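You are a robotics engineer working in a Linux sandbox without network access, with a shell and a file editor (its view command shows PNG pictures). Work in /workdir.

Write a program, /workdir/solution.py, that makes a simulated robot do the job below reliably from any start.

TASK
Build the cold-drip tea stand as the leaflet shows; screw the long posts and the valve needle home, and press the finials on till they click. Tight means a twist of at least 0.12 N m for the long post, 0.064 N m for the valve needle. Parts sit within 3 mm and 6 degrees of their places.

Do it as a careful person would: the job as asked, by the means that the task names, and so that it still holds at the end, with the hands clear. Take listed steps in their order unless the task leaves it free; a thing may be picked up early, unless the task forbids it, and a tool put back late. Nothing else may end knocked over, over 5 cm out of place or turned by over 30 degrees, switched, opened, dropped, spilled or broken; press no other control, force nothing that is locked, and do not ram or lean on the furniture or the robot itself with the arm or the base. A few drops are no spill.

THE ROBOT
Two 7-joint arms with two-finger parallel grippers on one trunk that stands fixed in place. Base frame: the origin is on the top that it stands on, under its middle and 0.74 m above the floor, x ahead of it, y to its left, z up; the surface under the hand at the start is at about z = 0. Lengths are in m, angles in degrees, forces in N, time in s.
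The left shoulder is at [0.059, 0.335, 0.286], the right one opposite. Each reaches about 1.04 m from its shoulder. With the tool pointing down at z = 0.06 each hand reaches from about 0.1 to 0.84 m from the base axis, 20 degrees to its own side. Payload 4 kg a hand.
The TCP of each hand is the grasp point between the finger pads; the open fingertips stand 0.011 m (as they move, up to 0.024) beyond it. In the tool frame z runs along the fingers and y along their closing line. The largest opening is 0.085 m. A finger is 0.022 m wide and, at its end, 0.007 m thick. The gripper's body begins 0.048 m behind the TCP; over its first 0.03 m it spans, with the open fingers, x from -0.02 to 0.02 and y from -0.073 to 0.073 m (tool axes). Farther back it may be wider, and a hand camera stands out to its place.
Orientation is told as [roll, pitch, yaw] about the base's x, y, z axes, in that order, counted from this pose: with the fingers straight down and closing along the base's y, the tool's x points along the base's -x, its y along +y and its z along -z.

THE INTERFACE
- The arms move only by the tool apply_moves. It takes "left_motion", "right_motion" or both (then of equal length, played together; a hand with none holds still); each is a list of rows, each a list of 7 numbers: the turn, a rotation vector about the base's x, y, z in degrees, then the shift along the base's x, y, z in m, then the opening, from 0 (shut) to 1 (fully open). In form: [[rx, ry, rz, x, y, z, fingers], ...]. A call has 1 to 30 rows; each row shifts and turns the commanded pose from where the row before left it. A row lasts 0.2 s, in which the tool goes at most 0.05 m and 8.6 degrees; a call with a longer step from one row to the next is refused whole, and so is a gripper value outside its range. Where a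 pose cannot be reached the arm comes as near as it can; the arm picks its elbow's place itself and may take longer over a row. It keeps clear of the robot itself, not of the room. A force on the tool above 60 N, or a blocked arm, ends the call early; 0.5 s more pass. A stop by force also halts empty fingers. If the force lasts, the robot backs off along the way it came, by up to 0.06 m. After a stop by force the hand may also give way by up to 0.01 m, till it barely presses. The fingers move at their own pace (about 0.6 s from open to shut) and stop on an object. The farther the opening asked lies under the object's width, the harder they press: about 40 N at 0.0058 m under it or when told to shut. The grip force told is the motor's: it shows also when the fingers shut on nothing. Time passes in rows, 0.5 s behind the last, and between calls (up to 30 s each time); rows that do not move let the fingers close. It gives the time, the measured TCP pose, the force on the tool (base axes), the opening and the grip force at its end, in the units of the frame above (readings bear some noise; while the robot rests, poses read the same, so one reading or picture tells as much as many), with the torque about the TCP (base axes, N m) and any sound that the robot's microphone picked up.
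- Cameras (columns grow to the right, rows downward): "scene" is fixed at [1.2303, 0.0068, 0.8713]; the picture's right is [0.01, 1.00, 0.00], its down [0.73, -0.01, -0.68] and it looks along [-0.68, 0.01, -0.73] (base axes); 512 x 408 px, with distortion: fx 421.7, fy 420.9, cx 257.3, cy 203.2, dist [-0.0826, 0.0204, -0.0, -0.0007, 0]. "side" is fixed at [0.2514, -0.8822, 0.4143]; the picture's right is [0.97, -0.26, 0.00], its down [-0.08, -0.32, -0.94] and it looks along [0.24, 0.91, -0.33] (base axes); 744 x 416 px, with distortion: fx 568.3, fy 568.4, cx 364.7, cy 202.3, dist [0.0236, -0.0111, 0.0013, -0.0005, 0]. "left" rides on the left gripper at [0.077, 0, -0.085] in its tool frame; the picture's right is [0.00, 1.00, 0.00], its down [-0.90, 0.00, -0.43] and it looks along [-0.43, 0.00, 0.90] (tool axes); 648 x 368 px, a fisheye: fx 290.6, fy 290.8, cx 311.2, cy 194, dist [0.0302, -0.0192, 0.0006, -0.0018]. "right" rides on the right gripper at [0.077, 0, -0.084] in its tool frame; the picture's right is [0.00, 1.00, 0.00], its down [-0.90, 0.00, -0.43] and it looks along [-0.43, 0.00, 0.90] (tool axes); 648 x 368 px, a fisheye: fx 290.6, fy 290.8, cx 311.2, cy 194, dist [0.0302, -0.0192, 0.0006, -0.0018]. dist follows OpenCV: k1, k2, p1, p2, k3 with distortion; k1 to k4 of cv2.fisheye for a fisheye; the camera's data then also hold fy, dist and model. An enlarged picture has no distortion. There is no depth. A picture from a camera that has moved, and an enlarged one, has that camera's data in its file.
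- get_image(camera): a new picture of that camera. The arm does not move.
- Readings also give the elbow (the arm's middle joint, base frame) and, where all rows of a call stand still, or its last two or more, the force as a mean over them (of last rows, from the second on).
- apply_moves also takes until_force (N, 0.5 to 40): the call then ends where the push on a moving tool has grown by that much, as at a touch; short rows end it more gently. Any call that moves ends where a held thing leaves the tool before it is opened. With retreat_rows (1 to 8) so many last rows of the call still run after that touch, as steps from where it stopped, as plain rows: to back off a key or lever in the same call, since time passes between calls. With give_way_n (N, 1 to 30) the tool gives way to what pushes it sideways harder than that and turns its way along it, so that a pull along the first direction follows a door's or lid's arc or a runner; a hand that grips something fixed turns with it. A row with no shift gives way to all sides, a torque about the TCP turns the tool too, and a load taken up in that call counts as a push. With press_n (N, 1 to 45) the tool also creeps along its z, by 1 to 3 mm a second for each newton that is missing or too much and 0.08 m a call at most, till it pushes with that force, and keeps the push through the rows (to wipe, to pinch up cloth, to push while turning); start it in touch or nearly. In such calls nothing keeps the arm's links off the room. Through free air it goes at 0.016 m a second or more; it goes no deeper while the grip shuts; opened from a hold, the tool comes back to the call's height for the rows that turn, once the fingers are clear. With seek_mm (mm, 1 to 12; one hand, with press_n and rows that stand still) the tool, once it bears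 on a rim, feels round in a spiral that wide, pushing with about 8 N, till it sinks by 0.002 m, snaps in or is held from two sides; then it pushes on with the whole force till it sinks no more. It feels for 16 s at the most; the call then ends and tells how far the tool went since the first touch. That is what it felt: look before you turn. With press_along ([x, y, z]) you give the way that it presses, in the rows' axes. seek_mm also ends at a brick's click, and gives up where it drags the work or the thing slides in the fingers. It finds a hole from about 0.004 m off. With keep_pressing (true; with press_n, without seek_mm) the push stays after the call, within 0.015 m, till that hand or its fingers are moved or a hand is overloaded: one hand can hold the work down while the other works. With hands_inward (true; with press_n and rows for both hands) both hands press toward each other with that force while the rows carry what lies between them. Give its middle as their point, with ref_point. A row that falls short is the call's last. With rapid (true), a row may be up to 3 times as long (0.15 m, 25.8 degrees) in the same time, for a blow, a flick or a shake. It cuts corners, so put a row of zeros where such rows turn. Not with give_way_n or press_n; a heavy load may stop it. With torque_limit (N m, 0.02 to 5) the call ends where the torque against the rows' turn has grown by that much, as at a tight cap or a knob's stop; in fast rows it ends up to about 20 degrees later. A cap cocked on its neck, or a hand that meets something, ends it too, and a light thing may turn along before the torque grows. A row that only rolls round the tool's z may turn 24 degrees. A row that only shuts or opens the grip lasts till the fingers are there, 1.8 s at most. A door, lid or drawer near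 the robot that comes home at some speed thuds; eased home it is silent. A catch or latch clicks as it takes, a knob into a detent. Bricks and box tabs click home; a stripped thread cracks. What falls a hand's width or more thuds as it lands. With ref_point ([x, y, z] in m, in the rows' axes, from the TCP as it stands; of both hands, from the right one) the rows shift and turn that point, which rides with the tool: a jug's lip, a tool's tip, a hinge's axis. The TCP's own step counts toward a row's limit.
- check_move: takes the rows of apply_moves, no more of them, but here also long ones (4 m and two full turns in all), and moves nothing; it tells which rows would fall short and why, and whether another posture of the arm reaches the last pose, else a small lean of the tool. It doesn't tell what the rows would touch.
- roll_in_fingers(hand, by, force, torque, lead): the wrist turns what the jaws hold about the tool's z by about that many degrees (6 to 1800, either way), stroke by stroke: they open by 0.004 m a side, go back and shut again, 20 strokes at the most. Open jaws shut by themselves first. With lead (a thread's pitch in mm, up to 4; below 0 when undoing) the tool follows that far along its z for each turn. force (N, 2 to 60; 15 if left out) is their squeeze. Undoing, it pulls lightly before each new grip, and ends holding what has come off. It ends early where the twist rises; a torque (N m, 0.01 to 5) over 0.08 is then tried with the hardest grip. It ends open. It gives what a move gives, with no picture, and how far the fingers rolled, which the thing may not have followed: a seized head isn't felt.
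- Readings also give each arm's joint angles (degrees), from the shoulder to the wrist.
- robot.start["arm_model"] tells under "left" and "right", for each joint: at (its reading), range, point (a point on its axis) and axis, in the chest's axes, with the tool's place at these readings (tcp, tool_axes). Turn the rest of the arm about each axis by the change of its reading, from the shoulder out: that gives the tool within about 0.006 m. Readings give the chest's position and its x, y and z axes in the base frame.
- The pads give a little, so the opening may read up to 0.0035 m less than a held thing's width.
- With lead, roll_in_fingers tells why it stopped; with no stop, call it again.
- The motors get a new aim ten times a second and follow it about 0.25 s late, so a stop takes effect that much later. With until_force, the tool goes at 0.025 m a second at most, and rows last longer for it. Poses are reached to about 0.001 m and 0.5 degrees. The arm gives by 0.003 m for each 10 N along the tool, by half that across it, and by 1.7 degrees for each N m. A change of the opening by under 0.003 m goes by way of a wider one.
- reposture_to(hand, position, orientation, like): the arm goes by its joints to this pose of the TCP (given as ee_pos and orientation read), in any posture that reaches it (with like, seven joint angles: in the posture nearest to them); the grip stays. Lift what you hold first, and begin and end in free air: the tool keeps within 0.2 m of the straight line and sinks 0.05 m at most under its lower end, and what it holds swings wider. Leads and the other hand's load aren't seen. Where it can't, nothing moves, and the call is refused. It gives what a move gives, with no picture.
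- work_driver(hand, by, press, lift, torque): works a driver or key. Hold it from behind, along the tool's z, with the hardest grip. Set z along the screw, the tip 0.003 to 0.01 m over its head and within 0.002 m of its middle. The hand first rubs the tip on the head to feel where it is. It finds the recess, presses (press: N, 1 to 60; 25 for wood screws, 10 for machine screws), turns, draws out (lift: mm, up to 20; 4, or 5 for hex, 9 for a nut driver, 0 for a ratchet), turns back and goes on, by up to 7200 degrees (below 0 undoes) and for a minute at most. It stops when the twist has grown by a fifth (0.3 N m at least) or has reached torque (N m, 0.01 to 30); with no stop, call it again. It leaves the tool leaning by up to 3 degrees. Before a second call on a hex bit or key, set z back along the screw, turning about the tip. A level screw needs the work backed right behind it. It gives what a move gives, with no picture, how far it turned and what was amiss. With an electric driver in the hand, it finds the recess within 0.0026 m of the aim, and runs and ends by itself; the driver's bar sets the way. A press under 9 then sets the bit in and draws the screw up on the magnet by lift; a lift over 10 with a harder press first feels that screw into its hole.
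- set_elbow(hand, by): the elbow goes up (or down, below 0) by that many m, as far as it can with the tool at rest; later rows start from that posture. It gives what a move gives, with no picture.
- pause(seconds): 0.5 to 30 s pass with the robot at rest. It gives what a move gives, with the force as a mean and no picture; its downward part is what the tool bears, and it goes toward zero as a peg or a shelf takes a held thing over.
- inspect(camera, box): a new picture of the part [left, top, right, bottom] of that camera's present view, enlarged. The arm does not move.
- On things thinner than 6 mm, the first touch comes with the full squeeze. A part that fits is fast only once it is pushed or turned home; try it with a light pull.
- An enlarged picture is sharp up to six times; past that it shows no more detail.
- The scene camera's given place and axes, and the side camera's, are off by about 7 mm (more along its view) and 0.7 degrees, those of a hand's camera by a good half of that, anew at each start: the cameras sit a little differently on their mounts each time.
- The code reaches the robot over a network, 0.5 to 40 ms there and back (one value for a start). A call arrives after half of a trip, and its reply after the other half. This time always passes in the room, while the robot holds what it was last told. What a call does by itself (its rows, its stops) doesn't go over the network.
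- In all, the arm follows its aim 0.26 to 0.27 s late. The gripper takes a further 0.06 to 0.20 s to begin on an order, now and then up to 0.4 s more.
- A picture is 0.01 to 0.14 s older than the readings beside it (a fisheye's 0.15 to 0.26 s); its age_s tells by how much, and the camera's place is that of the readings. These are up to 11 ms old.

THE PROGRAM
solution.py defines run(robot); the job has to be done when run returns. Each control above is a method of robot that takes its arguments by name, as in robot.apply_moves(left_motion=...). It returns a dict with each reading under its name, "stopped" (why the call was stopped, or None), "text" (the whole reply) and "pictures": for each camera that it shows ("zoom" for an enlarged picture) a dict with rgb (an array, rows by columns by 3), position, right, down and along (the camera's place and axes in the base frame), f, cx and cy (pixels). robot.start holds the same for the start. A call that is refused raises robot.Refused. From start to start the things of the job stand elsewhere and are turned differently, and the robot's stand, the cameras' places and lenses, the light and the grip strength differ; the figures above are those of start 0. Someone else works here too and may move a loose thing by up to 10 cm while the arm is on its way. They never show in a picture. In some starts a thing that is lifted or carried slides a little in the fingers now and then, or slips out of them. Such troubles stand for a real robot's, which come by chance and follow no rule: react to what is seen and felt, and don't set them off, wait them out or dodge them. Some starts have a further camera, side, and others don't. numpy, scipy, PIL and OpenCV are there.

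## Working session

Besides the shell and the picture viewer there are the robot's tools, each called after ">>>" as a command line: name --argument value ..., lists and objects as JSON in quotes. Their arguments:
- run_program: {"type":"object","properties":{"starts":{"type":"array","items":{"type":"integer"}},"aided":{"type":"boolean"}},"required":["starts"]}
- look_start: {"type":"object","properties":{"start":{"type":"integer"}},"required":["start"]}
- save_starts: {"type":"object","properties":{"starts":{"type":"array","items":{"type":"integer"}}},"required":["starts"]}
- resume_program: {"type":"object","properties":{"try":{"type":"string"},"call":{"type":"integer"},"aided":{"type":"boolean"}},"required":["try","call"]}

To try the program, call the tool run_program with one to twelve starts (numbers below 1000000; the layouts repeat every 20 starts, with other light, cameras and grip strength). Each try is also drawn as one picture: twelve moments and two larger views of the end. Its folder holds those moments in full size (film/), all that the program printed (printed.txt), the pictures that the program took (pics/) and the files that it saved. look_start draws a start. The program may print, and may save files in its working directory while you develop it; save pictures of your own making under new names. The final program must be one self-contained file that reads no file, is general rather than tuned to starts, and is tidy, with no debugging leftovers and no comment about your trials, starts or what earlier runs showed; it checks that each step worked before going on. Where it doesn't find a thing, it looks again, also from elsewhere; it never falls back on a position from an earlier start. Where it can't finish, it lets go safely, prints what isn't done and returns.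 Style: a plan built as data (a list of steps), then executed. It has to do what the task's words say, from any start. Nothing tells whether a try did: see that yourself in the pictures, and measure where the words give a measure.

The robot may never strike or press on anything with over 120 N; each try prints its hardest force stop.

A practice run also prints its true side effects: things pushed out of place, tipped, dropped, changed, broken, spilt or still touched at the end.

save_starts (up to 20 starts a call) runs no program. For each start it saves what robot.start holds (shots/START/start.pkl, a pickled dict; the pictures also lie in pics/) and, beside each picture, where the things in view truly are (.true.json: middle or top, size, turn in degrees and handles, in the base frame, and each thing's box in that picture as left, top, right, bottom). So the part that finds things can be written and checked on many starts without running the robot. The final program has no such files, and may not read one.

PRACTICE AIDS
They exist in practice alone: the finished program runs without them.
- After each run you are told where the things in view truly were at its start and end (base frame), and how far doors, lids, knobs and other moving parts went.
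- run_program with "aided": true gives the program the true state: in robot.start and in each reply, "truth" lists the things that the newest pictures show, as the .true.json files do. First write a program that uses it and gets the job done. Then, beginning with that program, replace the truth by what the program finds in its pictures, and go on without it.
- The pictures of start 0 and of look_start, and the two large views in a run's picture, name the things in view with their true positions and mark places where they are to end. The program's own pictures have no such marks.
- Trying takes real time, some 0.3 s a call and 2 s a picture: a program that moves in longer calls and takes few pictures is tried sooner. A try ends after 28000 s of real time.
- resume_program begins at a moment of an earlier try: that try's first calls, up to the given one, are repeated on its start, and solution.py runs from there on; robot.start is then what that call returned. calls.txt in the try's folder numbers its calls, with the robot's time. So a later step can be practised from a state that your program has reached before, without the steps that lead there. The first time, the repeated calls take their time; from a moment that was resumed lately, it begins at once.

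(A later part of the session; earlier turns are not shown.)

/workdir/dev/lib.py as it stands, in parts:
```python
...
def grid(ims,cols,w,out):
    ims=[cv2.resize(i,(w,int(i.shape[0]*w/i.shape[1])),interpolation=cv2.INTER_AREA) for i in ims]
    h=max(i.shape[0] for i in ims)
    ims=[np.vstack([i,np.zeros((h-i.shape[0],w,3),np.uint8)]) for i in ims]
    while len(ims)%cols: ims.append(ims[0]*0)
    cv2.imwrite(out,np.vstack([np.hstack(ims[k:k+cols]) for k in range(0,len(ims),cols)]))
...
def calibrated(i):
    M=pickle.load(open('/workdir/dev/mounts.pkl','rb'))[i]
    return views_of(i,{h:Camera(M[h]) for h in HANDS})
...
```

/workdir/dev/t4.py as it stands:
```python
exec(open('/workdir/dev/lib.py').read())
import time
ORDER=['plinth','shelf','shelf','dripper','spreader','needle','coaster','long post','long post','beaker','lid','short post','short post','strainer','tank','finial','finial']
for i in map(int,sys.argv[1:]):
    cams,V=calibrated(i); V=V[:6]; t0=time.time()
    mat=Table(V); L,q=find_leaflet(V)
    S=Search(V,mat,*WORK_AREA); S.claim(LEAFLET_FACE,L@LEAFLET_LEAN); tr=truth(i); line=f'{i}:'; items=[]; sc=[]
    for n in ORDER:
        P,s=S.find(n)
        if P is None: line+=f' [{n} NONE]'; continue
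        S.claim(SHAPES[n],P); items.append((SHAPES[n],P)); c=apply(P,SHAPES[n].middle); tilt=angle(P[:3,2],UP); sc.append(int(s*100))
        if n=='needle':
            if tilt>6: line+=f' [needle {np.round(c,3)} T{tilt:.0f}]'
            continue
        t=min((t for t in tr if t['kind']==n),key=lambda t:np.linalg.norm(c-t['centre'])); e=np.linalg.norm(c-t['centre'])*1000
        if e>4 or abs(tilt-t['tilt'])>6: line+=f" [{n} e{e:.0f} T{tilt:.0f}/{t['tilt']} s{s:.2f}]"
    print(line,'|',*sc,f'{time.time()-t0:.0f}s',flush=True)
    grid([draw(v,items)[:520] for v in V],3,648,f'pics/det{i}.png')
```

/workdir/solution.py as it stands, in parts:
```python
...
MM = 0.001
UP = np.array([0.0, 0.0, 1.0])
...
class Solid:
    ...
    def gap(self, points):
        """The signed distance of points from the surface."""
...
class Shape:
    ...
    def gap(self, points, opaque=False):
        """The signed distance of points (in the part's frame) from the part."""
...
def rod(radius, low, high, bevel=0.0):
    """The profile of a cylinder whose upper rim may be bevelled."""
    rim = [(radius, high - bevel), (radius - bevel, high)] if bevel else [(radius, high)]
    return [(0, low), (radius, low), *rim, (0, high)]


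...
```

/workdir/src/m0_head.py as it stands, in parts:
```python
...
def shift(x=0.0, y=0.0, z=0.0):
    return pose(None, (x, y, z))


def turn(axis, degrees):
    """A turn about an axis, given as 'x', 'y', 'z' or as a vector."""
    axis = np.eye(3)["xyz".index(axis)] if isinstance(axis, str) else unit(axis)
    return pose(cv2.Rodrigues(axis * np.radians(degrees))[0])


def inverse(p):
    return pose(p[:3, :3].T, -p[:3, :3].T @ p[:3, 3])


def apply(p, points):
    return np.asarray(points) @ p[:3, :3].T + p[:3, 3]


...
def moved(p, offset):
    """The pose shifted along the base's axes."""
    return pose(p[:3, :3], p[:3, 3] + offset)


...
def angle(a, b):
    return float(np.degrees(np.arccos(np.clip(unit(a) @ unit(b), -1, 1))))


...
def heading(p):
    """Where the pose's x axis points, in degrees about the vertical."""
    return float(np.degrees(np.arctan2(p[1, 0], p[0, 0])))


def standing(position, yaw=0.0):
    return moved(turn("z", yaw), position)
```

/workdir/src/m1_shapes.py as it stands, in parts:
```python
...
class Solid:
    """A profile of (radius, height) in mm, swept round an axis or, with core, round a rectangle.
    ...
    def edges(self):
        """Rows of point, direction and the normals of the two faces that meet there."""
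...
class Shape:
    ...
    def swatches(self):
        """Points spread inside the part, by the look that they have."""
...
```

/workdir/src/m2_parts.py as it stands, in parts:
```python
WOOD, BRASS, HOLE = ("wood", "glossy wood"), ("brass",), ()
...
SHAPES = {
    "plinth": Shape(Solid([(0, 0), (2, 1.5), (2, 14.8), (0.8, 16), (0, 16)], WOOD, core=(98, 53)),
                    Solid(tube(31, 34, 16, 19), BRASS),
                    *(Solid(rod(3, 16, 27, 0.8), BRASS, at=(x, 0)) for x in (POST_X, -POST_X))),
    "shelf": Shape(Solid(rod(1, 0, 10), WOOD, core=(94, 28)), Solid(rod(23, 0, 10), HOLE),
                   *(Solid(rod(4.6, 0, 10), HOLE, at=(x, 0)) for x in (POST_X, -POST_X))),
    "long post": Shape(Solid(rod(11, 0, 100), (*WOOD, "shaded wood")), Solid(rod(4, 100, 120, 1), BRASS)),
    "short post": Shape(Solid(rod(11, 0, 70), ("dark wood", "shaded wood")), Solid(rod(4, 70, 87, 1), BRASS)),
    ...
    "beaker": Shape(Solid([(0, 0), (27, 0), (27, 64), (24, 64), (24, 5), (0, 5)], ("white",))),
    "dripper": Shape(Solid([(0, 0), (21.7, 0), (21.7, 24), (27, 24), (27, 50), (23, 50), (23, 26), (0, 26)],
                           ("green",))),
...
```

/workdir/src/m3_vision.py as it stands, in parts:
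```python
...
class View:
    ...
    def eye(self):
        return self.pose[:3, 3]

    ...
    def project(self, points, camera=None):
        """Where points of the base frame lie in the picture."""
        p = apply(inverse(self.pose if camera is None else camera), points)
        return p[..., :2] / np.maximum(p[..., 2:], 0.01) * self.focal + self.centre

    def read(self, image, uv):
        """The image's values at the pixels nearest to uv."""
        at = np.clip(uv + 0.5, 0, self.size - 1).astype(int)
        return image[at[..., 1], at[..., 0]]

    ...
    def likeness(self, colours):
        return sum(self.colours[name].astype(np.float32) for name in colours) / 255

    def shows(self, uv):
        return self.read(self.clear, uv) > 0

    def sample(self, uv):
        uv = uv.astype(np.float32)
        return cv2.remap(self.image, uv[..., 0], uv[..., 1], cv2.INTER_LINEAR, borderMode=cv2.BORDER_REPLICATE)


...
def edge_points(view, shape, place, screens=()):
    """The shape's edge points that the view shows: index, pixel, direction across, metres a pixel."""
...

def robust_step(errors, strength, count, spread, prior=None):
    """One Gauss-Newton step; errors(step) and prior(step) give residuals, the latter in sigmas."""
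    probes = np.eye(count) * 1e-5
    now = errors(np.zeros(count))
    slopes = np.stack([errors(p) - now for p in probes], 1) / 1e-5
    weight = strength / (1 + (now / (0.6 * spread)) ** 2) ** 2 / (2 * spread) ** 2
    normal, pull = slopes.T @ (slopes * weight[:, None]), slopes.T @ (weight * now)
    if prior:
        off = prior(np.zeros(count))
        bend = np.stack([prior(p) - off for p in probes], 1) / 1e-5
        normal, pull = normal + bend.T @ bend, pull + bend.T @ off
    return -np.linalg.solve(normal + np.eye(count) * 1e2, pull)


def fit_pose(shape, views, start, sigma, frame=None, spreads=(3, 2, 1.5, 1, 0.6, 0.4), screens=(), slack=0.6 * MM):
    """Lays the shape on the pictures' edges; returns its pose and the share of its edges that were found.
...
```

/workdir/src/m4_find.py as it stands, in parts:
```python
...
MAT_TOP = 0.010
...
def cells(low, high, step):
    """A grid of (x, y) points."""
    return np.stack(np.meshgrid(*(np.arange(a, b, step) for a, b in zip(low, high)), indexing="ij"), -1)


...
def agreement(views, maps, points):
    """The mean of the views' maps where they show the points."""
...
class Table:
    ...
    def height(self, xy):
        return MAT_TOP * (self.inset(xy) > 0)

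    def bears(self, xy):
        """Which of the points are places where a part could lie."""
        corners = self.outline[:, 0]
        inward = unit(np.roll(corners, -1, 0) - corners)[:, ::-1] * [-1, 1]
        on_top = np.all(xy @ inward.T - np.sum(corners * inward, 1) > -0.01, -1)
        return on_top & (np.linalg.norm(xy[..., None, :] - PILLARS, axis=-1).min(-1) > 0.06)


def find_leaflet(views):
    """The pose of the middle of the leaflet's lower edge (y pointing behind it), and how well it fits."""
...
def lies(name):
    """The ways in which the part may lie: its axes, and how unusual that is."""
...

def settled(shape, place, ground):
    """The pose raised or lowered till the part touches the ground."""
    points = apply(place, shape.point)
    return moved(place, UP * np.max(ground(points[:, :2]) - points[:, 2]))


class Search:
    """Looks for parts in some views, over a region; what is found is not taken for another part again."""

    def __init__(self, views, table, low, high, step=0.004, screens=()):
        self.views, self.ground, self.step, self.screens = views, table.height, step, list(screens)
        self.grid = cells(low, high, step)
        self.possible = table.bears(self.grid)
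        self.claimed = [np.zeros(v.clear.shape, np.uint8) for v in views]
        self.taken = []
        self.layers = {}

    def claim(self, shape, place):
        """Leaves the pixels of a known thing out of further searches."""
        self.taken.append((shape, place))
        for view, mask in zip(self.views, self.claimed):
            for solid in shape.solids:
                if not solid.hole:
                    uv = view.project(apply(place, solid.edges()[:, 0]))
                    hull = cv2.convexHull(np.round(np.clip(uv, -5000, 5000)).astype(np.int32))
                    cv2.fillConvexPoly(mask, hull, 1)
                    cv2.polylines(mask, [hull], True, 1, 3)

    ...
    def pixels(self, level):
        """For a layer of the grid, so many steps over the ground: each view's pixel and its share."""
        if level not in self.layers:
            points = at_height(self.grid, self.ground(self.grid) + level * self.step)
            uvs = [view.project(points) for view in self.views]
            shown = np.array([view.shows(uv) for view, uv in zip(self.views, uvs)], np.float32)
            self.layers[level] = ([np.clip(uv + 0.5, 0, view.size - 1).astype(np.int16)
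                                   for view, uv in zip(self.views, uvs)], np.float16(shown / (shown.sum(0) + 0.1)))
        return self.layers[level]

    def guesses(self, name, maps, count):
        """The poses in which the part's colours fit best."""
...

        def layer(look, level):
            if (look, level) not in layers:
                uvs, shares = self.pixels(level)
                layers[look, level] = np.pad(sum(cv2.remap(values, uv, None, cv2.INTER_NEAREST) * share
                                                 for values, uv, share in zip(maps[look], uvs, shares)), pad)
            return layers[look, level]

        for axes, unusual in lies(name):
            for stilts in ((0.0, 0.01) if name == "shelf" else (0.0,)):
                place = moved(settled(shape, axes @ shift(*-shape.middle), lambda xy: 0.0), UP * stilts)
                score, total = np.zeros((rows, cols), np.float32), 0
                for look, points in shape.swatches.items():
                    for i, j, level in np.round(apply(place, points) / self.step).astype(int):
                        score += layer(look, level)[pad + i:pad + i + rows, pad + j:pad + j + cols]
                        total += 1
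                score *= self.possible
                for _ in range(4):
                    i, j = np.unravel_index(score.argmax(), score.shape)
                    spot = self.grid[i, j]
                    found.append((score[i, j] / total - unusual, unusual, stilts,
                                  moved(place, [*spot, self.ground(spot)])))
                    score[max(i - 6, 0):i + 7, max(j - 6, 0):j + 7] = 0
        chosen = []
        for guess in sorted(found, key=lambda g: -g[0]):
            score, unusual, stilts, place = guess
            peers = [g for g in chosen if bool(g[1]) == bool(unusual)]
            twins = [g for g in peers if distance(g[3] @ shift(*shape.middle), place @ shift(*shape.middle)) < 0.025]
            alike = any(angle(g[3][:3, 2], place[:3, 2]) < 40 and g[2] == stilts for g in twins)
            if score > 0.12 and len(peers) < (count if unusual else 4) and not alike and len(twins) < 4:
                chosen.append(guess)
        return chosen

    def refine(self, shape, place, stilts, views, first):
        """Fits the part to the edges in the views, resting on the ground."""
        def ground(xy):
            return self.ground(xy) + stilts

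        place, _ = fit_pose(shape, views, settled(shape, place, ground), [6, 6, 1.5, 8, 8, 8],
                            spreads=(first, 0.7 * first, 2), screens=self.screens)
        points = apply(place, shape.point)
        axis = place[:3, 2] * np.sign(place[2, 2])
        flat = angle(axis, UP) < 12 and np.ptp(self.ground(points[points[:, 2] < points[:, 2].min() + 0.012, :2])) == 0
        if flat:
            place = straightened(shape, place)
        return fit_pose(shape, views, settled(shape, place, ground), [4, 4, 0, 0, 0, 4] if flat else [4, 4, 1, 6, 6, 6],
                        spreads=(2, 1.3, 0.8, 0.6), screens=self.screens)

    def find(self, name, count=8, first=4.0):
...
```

View /workdir/pics/a.png

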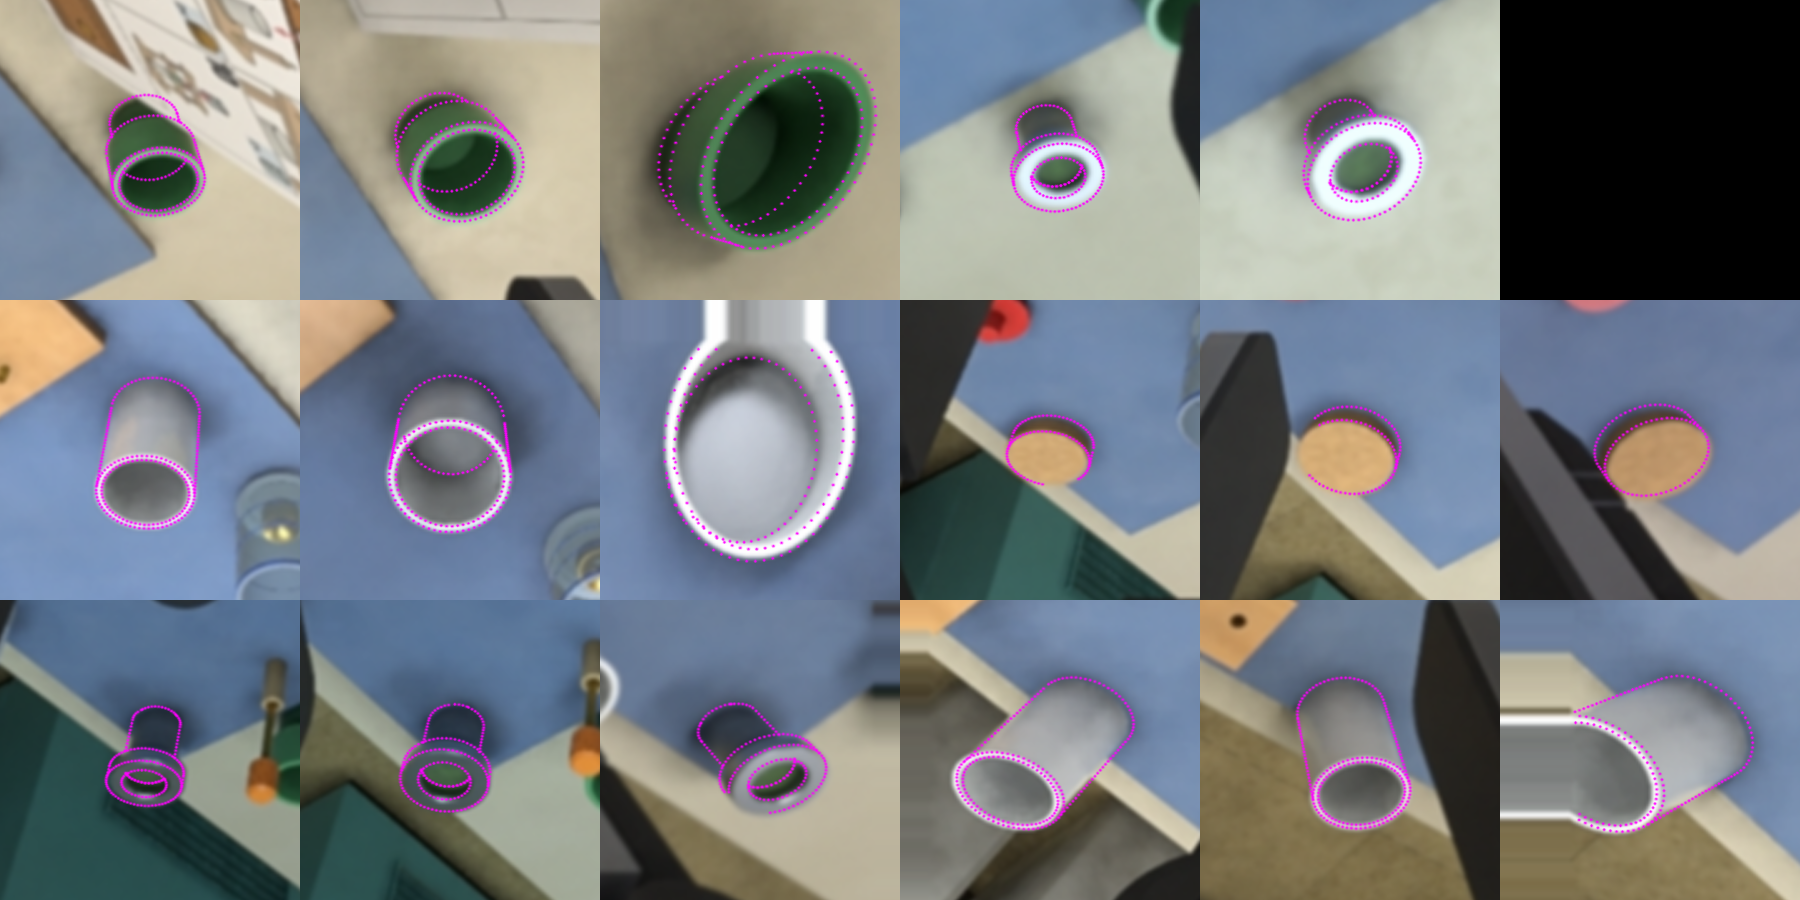

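```bash
cd /workdir && python3 - <<'E'
s=open('src/m2_parts.py').read()
s=s.replace('(23, 50), (23, 26), (0, 26)]','(23, 50), (18, 4), (0, 4)]')
s=s.replace('(*WOOD, "shaded wood")), Solid(rod(4, 100','(*WOOD, "shaded wood", "dark wood")),\n                       Solid(rod(4, 100')
open('src/m2_parts.py','w').write(s)
s=open('src/m3_vision.py').read()
s=s.replace('''def robust_step(''','''def best_shift(shape, views, place, axes, reach, screens=(), steps=8):
    """The pose shifted along two axes, by up to reach, to where the pictures have most of the shape's edges."""
    span = np.linspace(-reach, reach, 2 * steps + 1)
    shifts = (span[:, None, None] * axes[0] + span[:, None] * axes[1]).reshape(-1, 3)
    merit = np.zeros(len(shifts))
    for view in views:
        index, _, across, metres = (a[::2] for a in edge_points(view, shape, place, screens))
        if len(index):
            uv = view.project(apply(place, shape.point[index])[:, None] + shifts)
            half = max(0.6 * reach / steps / np.median(metres), 1.0) * across[:, None]
            a, b = view.sample(uv + half), view.sample(uv - half)
            contrast = np.linalg.norm(a - b, axis=2) / (40 + (a + b).mean(2) / 2)
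            merit += np.mean(np.minimum(contrast, 0.3) * view.shows(uv), 0)
    return moved(place, shifts[np.argmax(merit * (1 - 0.05 * np.linalg.norm(shifts, axis=1) / reach))])


def robust_step(''')
open('src/m3_vision.py','w').write(s)
s=open('src/m4_find.py').read()
a=s.index('def settled('); b=s.index('class Search')
s=s[:a]+'''def settled(shape, place, floor):
    """The pose raised or lowered till the part's lowest point is at the height of floor."""
    return moved(place, UP * (floor - apply(place, shape.point)[:, 2].min()))


def tipped(shape, place, axis, degrees):
    """The pose turned about the part's middle."""
    middle = apply(place, shape.middle)
    return shift(*middle) @ turn(axis, degrees) @ shift(*-middle) @ place


'''+s[b:]
s=s.replace('''    def bears(self''','''    def outward(self, xy):
        """The way out over the mat's nearest border."""
        local = (xy - self.mat[:2, 3]) @ self.mat[:2, :2]
        side = np.argmin(self.half - np.abs(local))
        return self.mat[:3, side] * np.sign(local[side])

    def bears(self''')
s=s.replace('''        self.views, self.ground, self.step, self.screens = views, table.height, step, list(screens)
        self.grid = cells(low, high, step)
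        self.possible = table.bears(self.grid)
''','''        self.views, self.table, self.step, self.screens = views, table, step, list(screens)
        self.grid = cells(low, high, step)
        self.possible = table.bears(self.grid) * self.nearness(self.grid)
''')
s=s.replace('self.ground(self.grid)','self.table.height(self.grid)')
s=s.replace('''    def claim(self''','''    def nearness(self, xy):
        """Parts are less likely far from the mat."""
        return np.clip(1.4 + 4 * self.table.inset(xy), 0.4, 1)

    def claim(self''')
a=s.index('        for axes, unusual in lies(name):')
s=s[:a]+'''        for axes, unusual in lies(name):
            place = settled(shape, axes @ shift(*-shape.middle), 0.005 if name == "shelf" else 0.0)
            score, total = np.zeros((rows, cols), np.float32), 0
            for look, points in shape.swatches.items():
                for i, j, level in np.round(apply(place, points) / self.step).astype(int):
                    score += layer(look, level)[pad + i:pad + i + rows, pad + j:pad + j + cols]
                    total += 1
            score *= self.possible / total
            for _ in range(4):
                i, j = np.unravel_index(score.argmax(), score.shape)
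                found.append((score[i, j] - unusual, self.grid[i, j], unusual, moved(place, [*self.grid[i, j], 0])))
                score[max(i - 6, 0):i + 7, max(j - 6, 0):j + 7] = 0
        found.sort(key=lambda guess: -guess[0])
        chosen = []
        for score, spot, unusual, place in found:
            peers = [c for c in chosen if bool(c[1]) == bool(unusual)]
            twins = [c for c in peers if np.linalg.norm(c[0] - spot) < 0.025]
            alike = any(angle(c[2][:3, 2], place[:3, 2]) < 40 for c in twins)
            if score > max(0.12, 0.5 * found[0][0]) and len(peers) < (count if unusual else 3) and not alike:
                chosen.append((spot, unusual, place))
        return chosen

    def rests(self, name, spot, unusual, place):
        """The ways in which a guess may rest: its pose, the floor's height, whether it is level, how unusual."""
        shape, inset = SHAPES[name], self.table.inset(spot)
        level = abs(place[2, 2]) > 0.99 and name != "needle"
        floors = [MAT_TOP] if inset > shape.radius else [0.0] if inset < -shape.radius - 0.005 else [0.0, MAT_TOP]
        for floor in floors + ([2 * MAT_TOP] if name == "shelf" else []):
            yield place, floor, level, unusual
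        if len(floors) == 2 and level:
            for tilt in (14, 27):
                yield tipped(shape, place, np.cross(UP, self.table.outward(spot)), tilt), 0.0, False, unusual + 0.05

    def refine(self, shape, place, floor, level, views, reach):
        """Fits the part to the edges in the views, as it rests on the floor."""
        give = 0 if level else 8
        place = best_shift(shape, views, settled(shape, place, floor), np.eye(3), reach, self.screens)
        place, _ = fit_pose(shape, views, place, [3, 3, give / 6, give, give, 8],
                            spreads=(reach / MM / 4, 2, 1.5) if not level or shape.radius > 0.05 else (1.5,),
                            screens=self.screens)
        place = settled(shape, place, floor)
        fits = [fit_pose(shape, [view], place, [2, 2, give / 12, give / 3, give / 3, 2], spreads=(1.2, 0.8, 0.6),
                         screens=self.screens) for view in views]
        return fits[0][0], np.mean([quality for _, quality in fits])

    def find(self, name, count=6, reach=0.012):
        """The best pose for the part, and a score for it from 0 to 1."""
        shape = SHAPES[name]
        maps = {look: self.maps(look) for look in shape.swatches}
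        best = (None, 0.0)
        for guess in self.guesses(name, maps, count):
            middle = apply(guess[2], shape.middle)
            views = sorted((v for v in self.views if np.mean(v.shows(v.project(apply(guess[2], shape.point)))) > 0.6),
                           key=lambda v: np.linalg.norm(v.eye - middle))[:3]
            for place, floor, level, unusual in self.rests(name, *guess) if views else ():
                place, quality = self.refine(shape, place, floor, level, views, reach)
                colour = np.concatenate([agreement(self.views, maps[look], apply(place, points))
                                         for look, points in shape.swatches.items()]).mean()
                score = (np.sqrt(colour) * quality * (1 - unusual) * self.nearness(place[:2, 3])
                         * self.plausible(name, place, floor))
                if score > best[1]:
                    best = (place, score)
        return best

    def plausible(self, name, place, floor):
        """Less than 1 for a pose that is inside the mat or another thing, or that hangs in the air."""
        shape = SHAPES[name]
        inside, points = apply(place, np.concatenate(list(shape.swatches.values()))), apply(place, shape.point)
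        clash = any(np.mean(other.gap(apply(inverse(at), inside)) < -MM) > 0.1 for other, at in self.taken)
        sunk = np.max(np.minimum(self.table.inset(points[:, :2]), MAT_TOP - points[:, 2])) > 0.005
        hangs = floor > 0 and self.table.inset(apply(place, shape.middle)[:2]) < -0.004
        return 0.0 if clash else 0.7 if sunk or hangs else 1.0
'''
open('src/m4_find.py','w').write(s)
E
export OMP_NUM_THREADS=1 OPENBLAS_NUM_THREADS=1; (python3 dev/t4.py 0 1 2 3 4 5 6 7 8 9 > /tmp/o1 2>&1 & python3 dev/t4.py 10 11 12 13 14 15 16 17 18 19 > /tmp/o2 2>&1; wait); cat /tmp/o1 /tmp/o2
```

```text
0: | 59 64 57 75 74 53 75 63 61 61 59 55 37 66 63 72 64 12s
1: [finial e4 T0/94 s0.64] | 71 73 70 76 77 43 76 73 72 64 70 69 54 59 59 63 62 12s
2: | 66 81 75 73 72 50 81 83 78 56 68 68 57 60 53 65 55 12s
3: | 69 78 77 43 77 52 74 65 68 54 51 70 55 60 46 70 59 14s
4: [short post e24 T57/90 s0.44] | 60 68 65 65 78 60 84 80 75 61 63 59 43 66 56 71 69 11s
5: [strainer e5 T75/76 s0.25] | 63 80 74 54 77 44 74 67 57 62 64 61 53 25 52 82 47 11s
6: [long post e169 T29/0 s0.43] [short post e4 T90/90 s0.59] [short post e121 T0/90 s0.28] [tank e9 T90/90 s0.23] | 67 75 71 54 75 57 78 57 43 55 68 58 28 68 23 65 61 11s
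7: | 65 74 73 53 77 53 66 71 68 49 40 64 57 55 49 80 55 12s
8: | 75 73 71 84 78 57 79 84 81 64 80 68 63 68 63 83 61 13s
9: | 66 74 72 72 74 52 62 80 61 66 66 63 60 63 51 59 56 13s
10: [spreader e8 T0/0 s0.49] | 47 76 73 52 49 61 60 70 66 56 48 76 58 57 53 68 62 13s
11: [beaker e1 T162/18 s0.66] [finial e3 T89/158 s0.53] | 60 72 72 68 48 54 74 81 66 66 63 54 49 70 45 63 52 13s
12: | 64 63 59 71 83 63 77 76 73 61 83 57 42 69 45 56 42 12s
13: [finial e1 T88/0 s0.47] | 67 59 56 51 68 46 76 72 52 56 71 53 49 62 54 46 47 14s
14: [long post e2 T180/0 s0.57] [finial e2 T88/0 s0.48] | 62 61 61 64 79 60 54 57 66 43 71 62 43 47 56 50 47 14s
15: [finial e3 T0/180 s0.72] | 61 52 51 63 80 50 59 81 71 62 86 54 52 63 63 71 47 12s
16: [short post e2 T180/0 s0.54] | 60 67 60 59 66 54 79 80 68 46 54 54 53 60 53 44 41 12s
17: [long post e138 T0/0 s0.33] [short post e198 T180/0 s0.30] | 70 71 66 52 66 59 74 69 32 56 68 52 30 65 48 53 49 12s
18: [beaker e1 T180/0 s0.48] [short post e5 T180/0 s0.57] [finial e9 T27/0 s0.43] | 62 69 58 66 72 50 79 82 72 47 77 57 46 52 63 52 43 12s
19: [finial e4 T0/158 s0.73] | 72 70 55 79 70 55 80 75 75 57 62 49 39 58 57 73 56 11s
```

```bash
cd /workdir && python3 - <<'E'
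import cv2,numpy as np
def c(i,k,x,y,r=100):
    im=cv2.imread(f'pics/det{i}.png'); ox,oy=(k%3)*648,(k//3)*520
    return cv2.resize(cv2.getRectSubPix(im,(2*r,2*r),(ox+x,oy+y)),(390,390),interpolation=cv2.INTER_CUBIC)
cv2.imwrite('pics/a.png',np.vstack([np.hstack([c(17,1,420,220),c(17,0,100,200),c(6,1,420,220),c(6,0,100,200),c(4,1,290,160)]),np.hstack([c(5,4,540,170,70),c(5,2,540,420,70),c(6,4,350,370,70),c(6,2,340,470,50),c(19,4,450,310,70)])]))
E
```

```text
(no output)
```

View /workdir/pics/a.png

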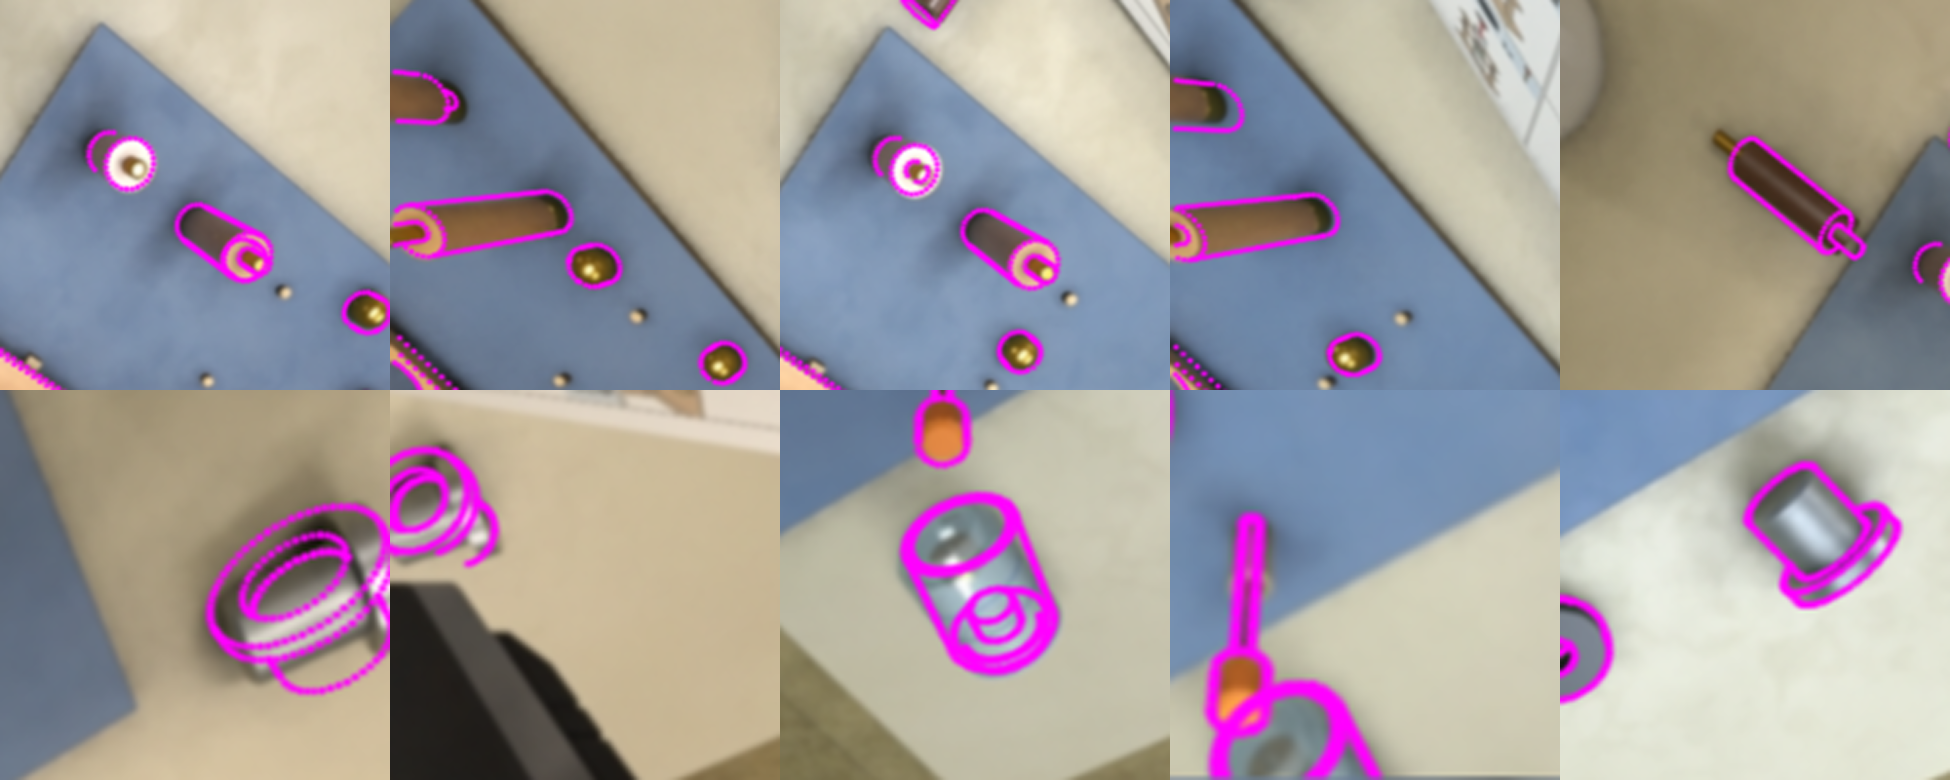

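```bash
cd /workdir && cat > dev/t2.py <<'E'
exec(open('/workdir/dev/lib.py').read())
from scipy.optimize import minimize
def border(W,H,d):
    s=np.linspace(-1,1,30)
    return np.concatenate([np.c_[s*W/2,s*0+H/2+k*(H/2+d),s*0] for k in (-1,1)]+[np.c_[s*0+k*(W/2+d),H/2+s*H/2,s*0] for k in (-1,1)])
for i in (0,1,2,3,5,6,8,9,12,14,15,18):
    cams,V=calibrated(i); V=V[:6]; L,q=find_leaflet(V)
    maps=[cv2.GaussianBlur(v.likeness(["paper"])-v.likeness(["table","mat","floor"]),(0,0),3) for v in V]
    def cost(x):
        P=standing([x[0]/100,x[1]/100,0.002],x[2])@turn('x',x[5]); t=0
        for d,sg in ((-.004,-1),(.004,1)):
            pts=apply(P,border(x[3]/100,x[4]/100,d))
            for v,m in zip(V,maps):
                uv=v.project(pts); t+=sg*np.sum(v.shows(uv)*cv2.remap(m,np.float32(uv[:,:1]),np.float32(uv[:,1:]),cv2.INTER_LINEAR)[:,0])
        return t
    best=None
    for H in (29,31):
      for dy in (0,-1.5):
        x=np.array([L[0,3]*100+dy*L[0,1],L[1,3]*100+dy*L[1,1],heading(L),42,H,60])
        for k in range(3): r=minimize(cost,x,method='Nelder-Mead',options=dict(initial_simplex=np.vstack([x,x+np.eye(6)*1.5]),maxfev=500)); x=r.x
        if best is None or r.fun<best.fun: best=r
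    print(i,np.round(best.x,1),round(best.fun),np.round(L[:2,3]*100,1),round(heading(L)))
E
export OMP_NUM_THREADS=1 OPENBLAS_NUM_THREADS=1; python3 dev/t2.py
```

```text
0 [34.9 15.6 46.5 42.6 27.5 59.9] -125 [34.2 17.2] 48
1 [38.5 19.9 48.7 42.4 33.5 60. ] -141 [38.5 21.4] 52
2 [32.7 15.5 33.4 42.2 30.7 60.3] -157 [32.5 16. ] 35
3 [39.  15.7 46.1 42.2 31.1 60.1] -161 [38.9 16. ] 47
5 [40.6 18.7 43.5 42.4 27.8 60.2] -156 [40.5 19.6] 43
6 [28.9 10.6 37.5 42.4 31.8 59.7] -133 [29.  11.2] 38
8 [27.4  3.  82.9 42.9 30.9 59.2] -153 [27.2  3.2] 83
9 [42.5 20.8 46.8 42.2 25.5 60.2] -166 [41.4 22.1] 44
12 [27.2 -0.4 86.3 42.4 29.1 57.7] -183 [25.1 -0.2] 90
14 [39.9 21.9 38.7 42.2 30.8 60.7] -155 [40.4 23. ] 40
15 [28.2  3.  86.6 42.7 29.8 58.6] -174 [27.6  3.1] 86
18 [  24.7   37.7 -135.9   42.5   27.8   60.3] -64 [25.  37.3] -137
```

```bash
cd /workdir; ls -la . src dev; wc -l src/*.py
```

```text
.:
total 68
drwxr-xr-x  8 agent agent  4096 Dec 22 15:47 .
drwxr-xr-x 22 root  root   4096 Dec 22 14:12 ..
drwxr-xr-x  2 agent agent  4096 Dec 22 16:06 dev
-rw-r--r--  1 agent agent   595 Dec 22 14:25 mont.py
drwxr-xr-x  2 agent agent  4096 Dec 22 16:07 pics
drwxr-xr-x 36 agent agent  4096 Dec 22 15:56 runs
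drwxr-xr-x 22 agent agent  4096 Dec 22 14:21 shots
-rw-r--r--  1 agent agent 20992 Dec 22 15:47 solution.py
drwxr-xr-x  2 agent agent  4096 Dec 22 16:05 src
drwxr-xr-x  3 agent agent  4096 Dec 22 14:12 start0
-rw-r--r--  1 agent agent   698 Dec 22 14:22 tt.py

dev:
total 76
drwxr-xr-x 2 agent agent 4096 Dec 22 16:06 .
drwxr-xr-x 8 agent agent 4096 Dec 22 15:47 ..
-rw-r--r-- 1 agent agent 3603 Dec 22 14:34 base.py
-rw-r--r-- 1 agent agent 2831 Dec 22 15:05 base2.py
-rw-r--r-- 1 agent agent 1614 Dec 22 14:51 cal1.py
-rw-r--r-- 1 agent agent 1228 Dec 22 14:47 e1.py
-rw-r--r-- 1 agent agent 1124 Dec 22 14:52 e2.py
-rw-r--r-- 1 agent agent 6901 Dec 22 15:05 e3.py
-rw-r--r-- 1 agent agent 1654 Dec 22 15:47 e4.py
-rw-r--r-- 1 agent agent 2884 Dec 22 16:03 lib.py
-rw-r--r-- 1 agent agent 2911 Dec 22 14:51 meas.py
-rw-r--r-- 1 agent agent 6733 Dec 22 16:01 mounts.pkl
-rw-r--r-- 1 agent agent  457 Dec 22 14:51 mounts0.pkl
-rw-r--r-- 1 agent agent  923 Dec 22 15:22 t1.py
-rw-r--r-- 1 agent agent 1263 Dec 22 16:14 t2.py
-rw-r--r-- 1 agent agent  767 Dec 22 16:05 t3.py
-rw-r--r-- 1 agent agent 1159 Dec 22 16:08 t4.py

src:
total 60
drwxr-xr-x 2 agent agent  4096 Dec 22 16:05 .
drwxr-xr-x 8 agent agent  4096 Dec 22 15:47 ..
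-rw-r--r-- 1 agent agent  2098 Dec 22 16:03 m0_head.py
-rw-r--r-- 1 agent agent  7731 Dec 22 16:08 m1_shapes.py
-rw-r--r-- 1 agent agent  2084 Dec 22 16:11 m2_parts.py
-rw-r--r-- 1 agent agent  1555 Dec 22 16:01 m2b_hand.py
-rw-r--r-- 1 agent agent 11481 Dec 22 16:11 m3_vision.py
-rw-r--r-- 1 agent agent 12392 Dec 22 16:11 m4_find.py
-rw-r--r-- 1 agent agent  1894 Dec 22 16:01 m5_arm.py
   80 src/m0_head.py
  165 src/m1_shapes.py
   29 src/m2_parts.py
   30 src/m2b_hand.py
  240 src/m3_vision.py
  237 src/m4_find.py
   36 src/m5_arm.py
  817 total
```

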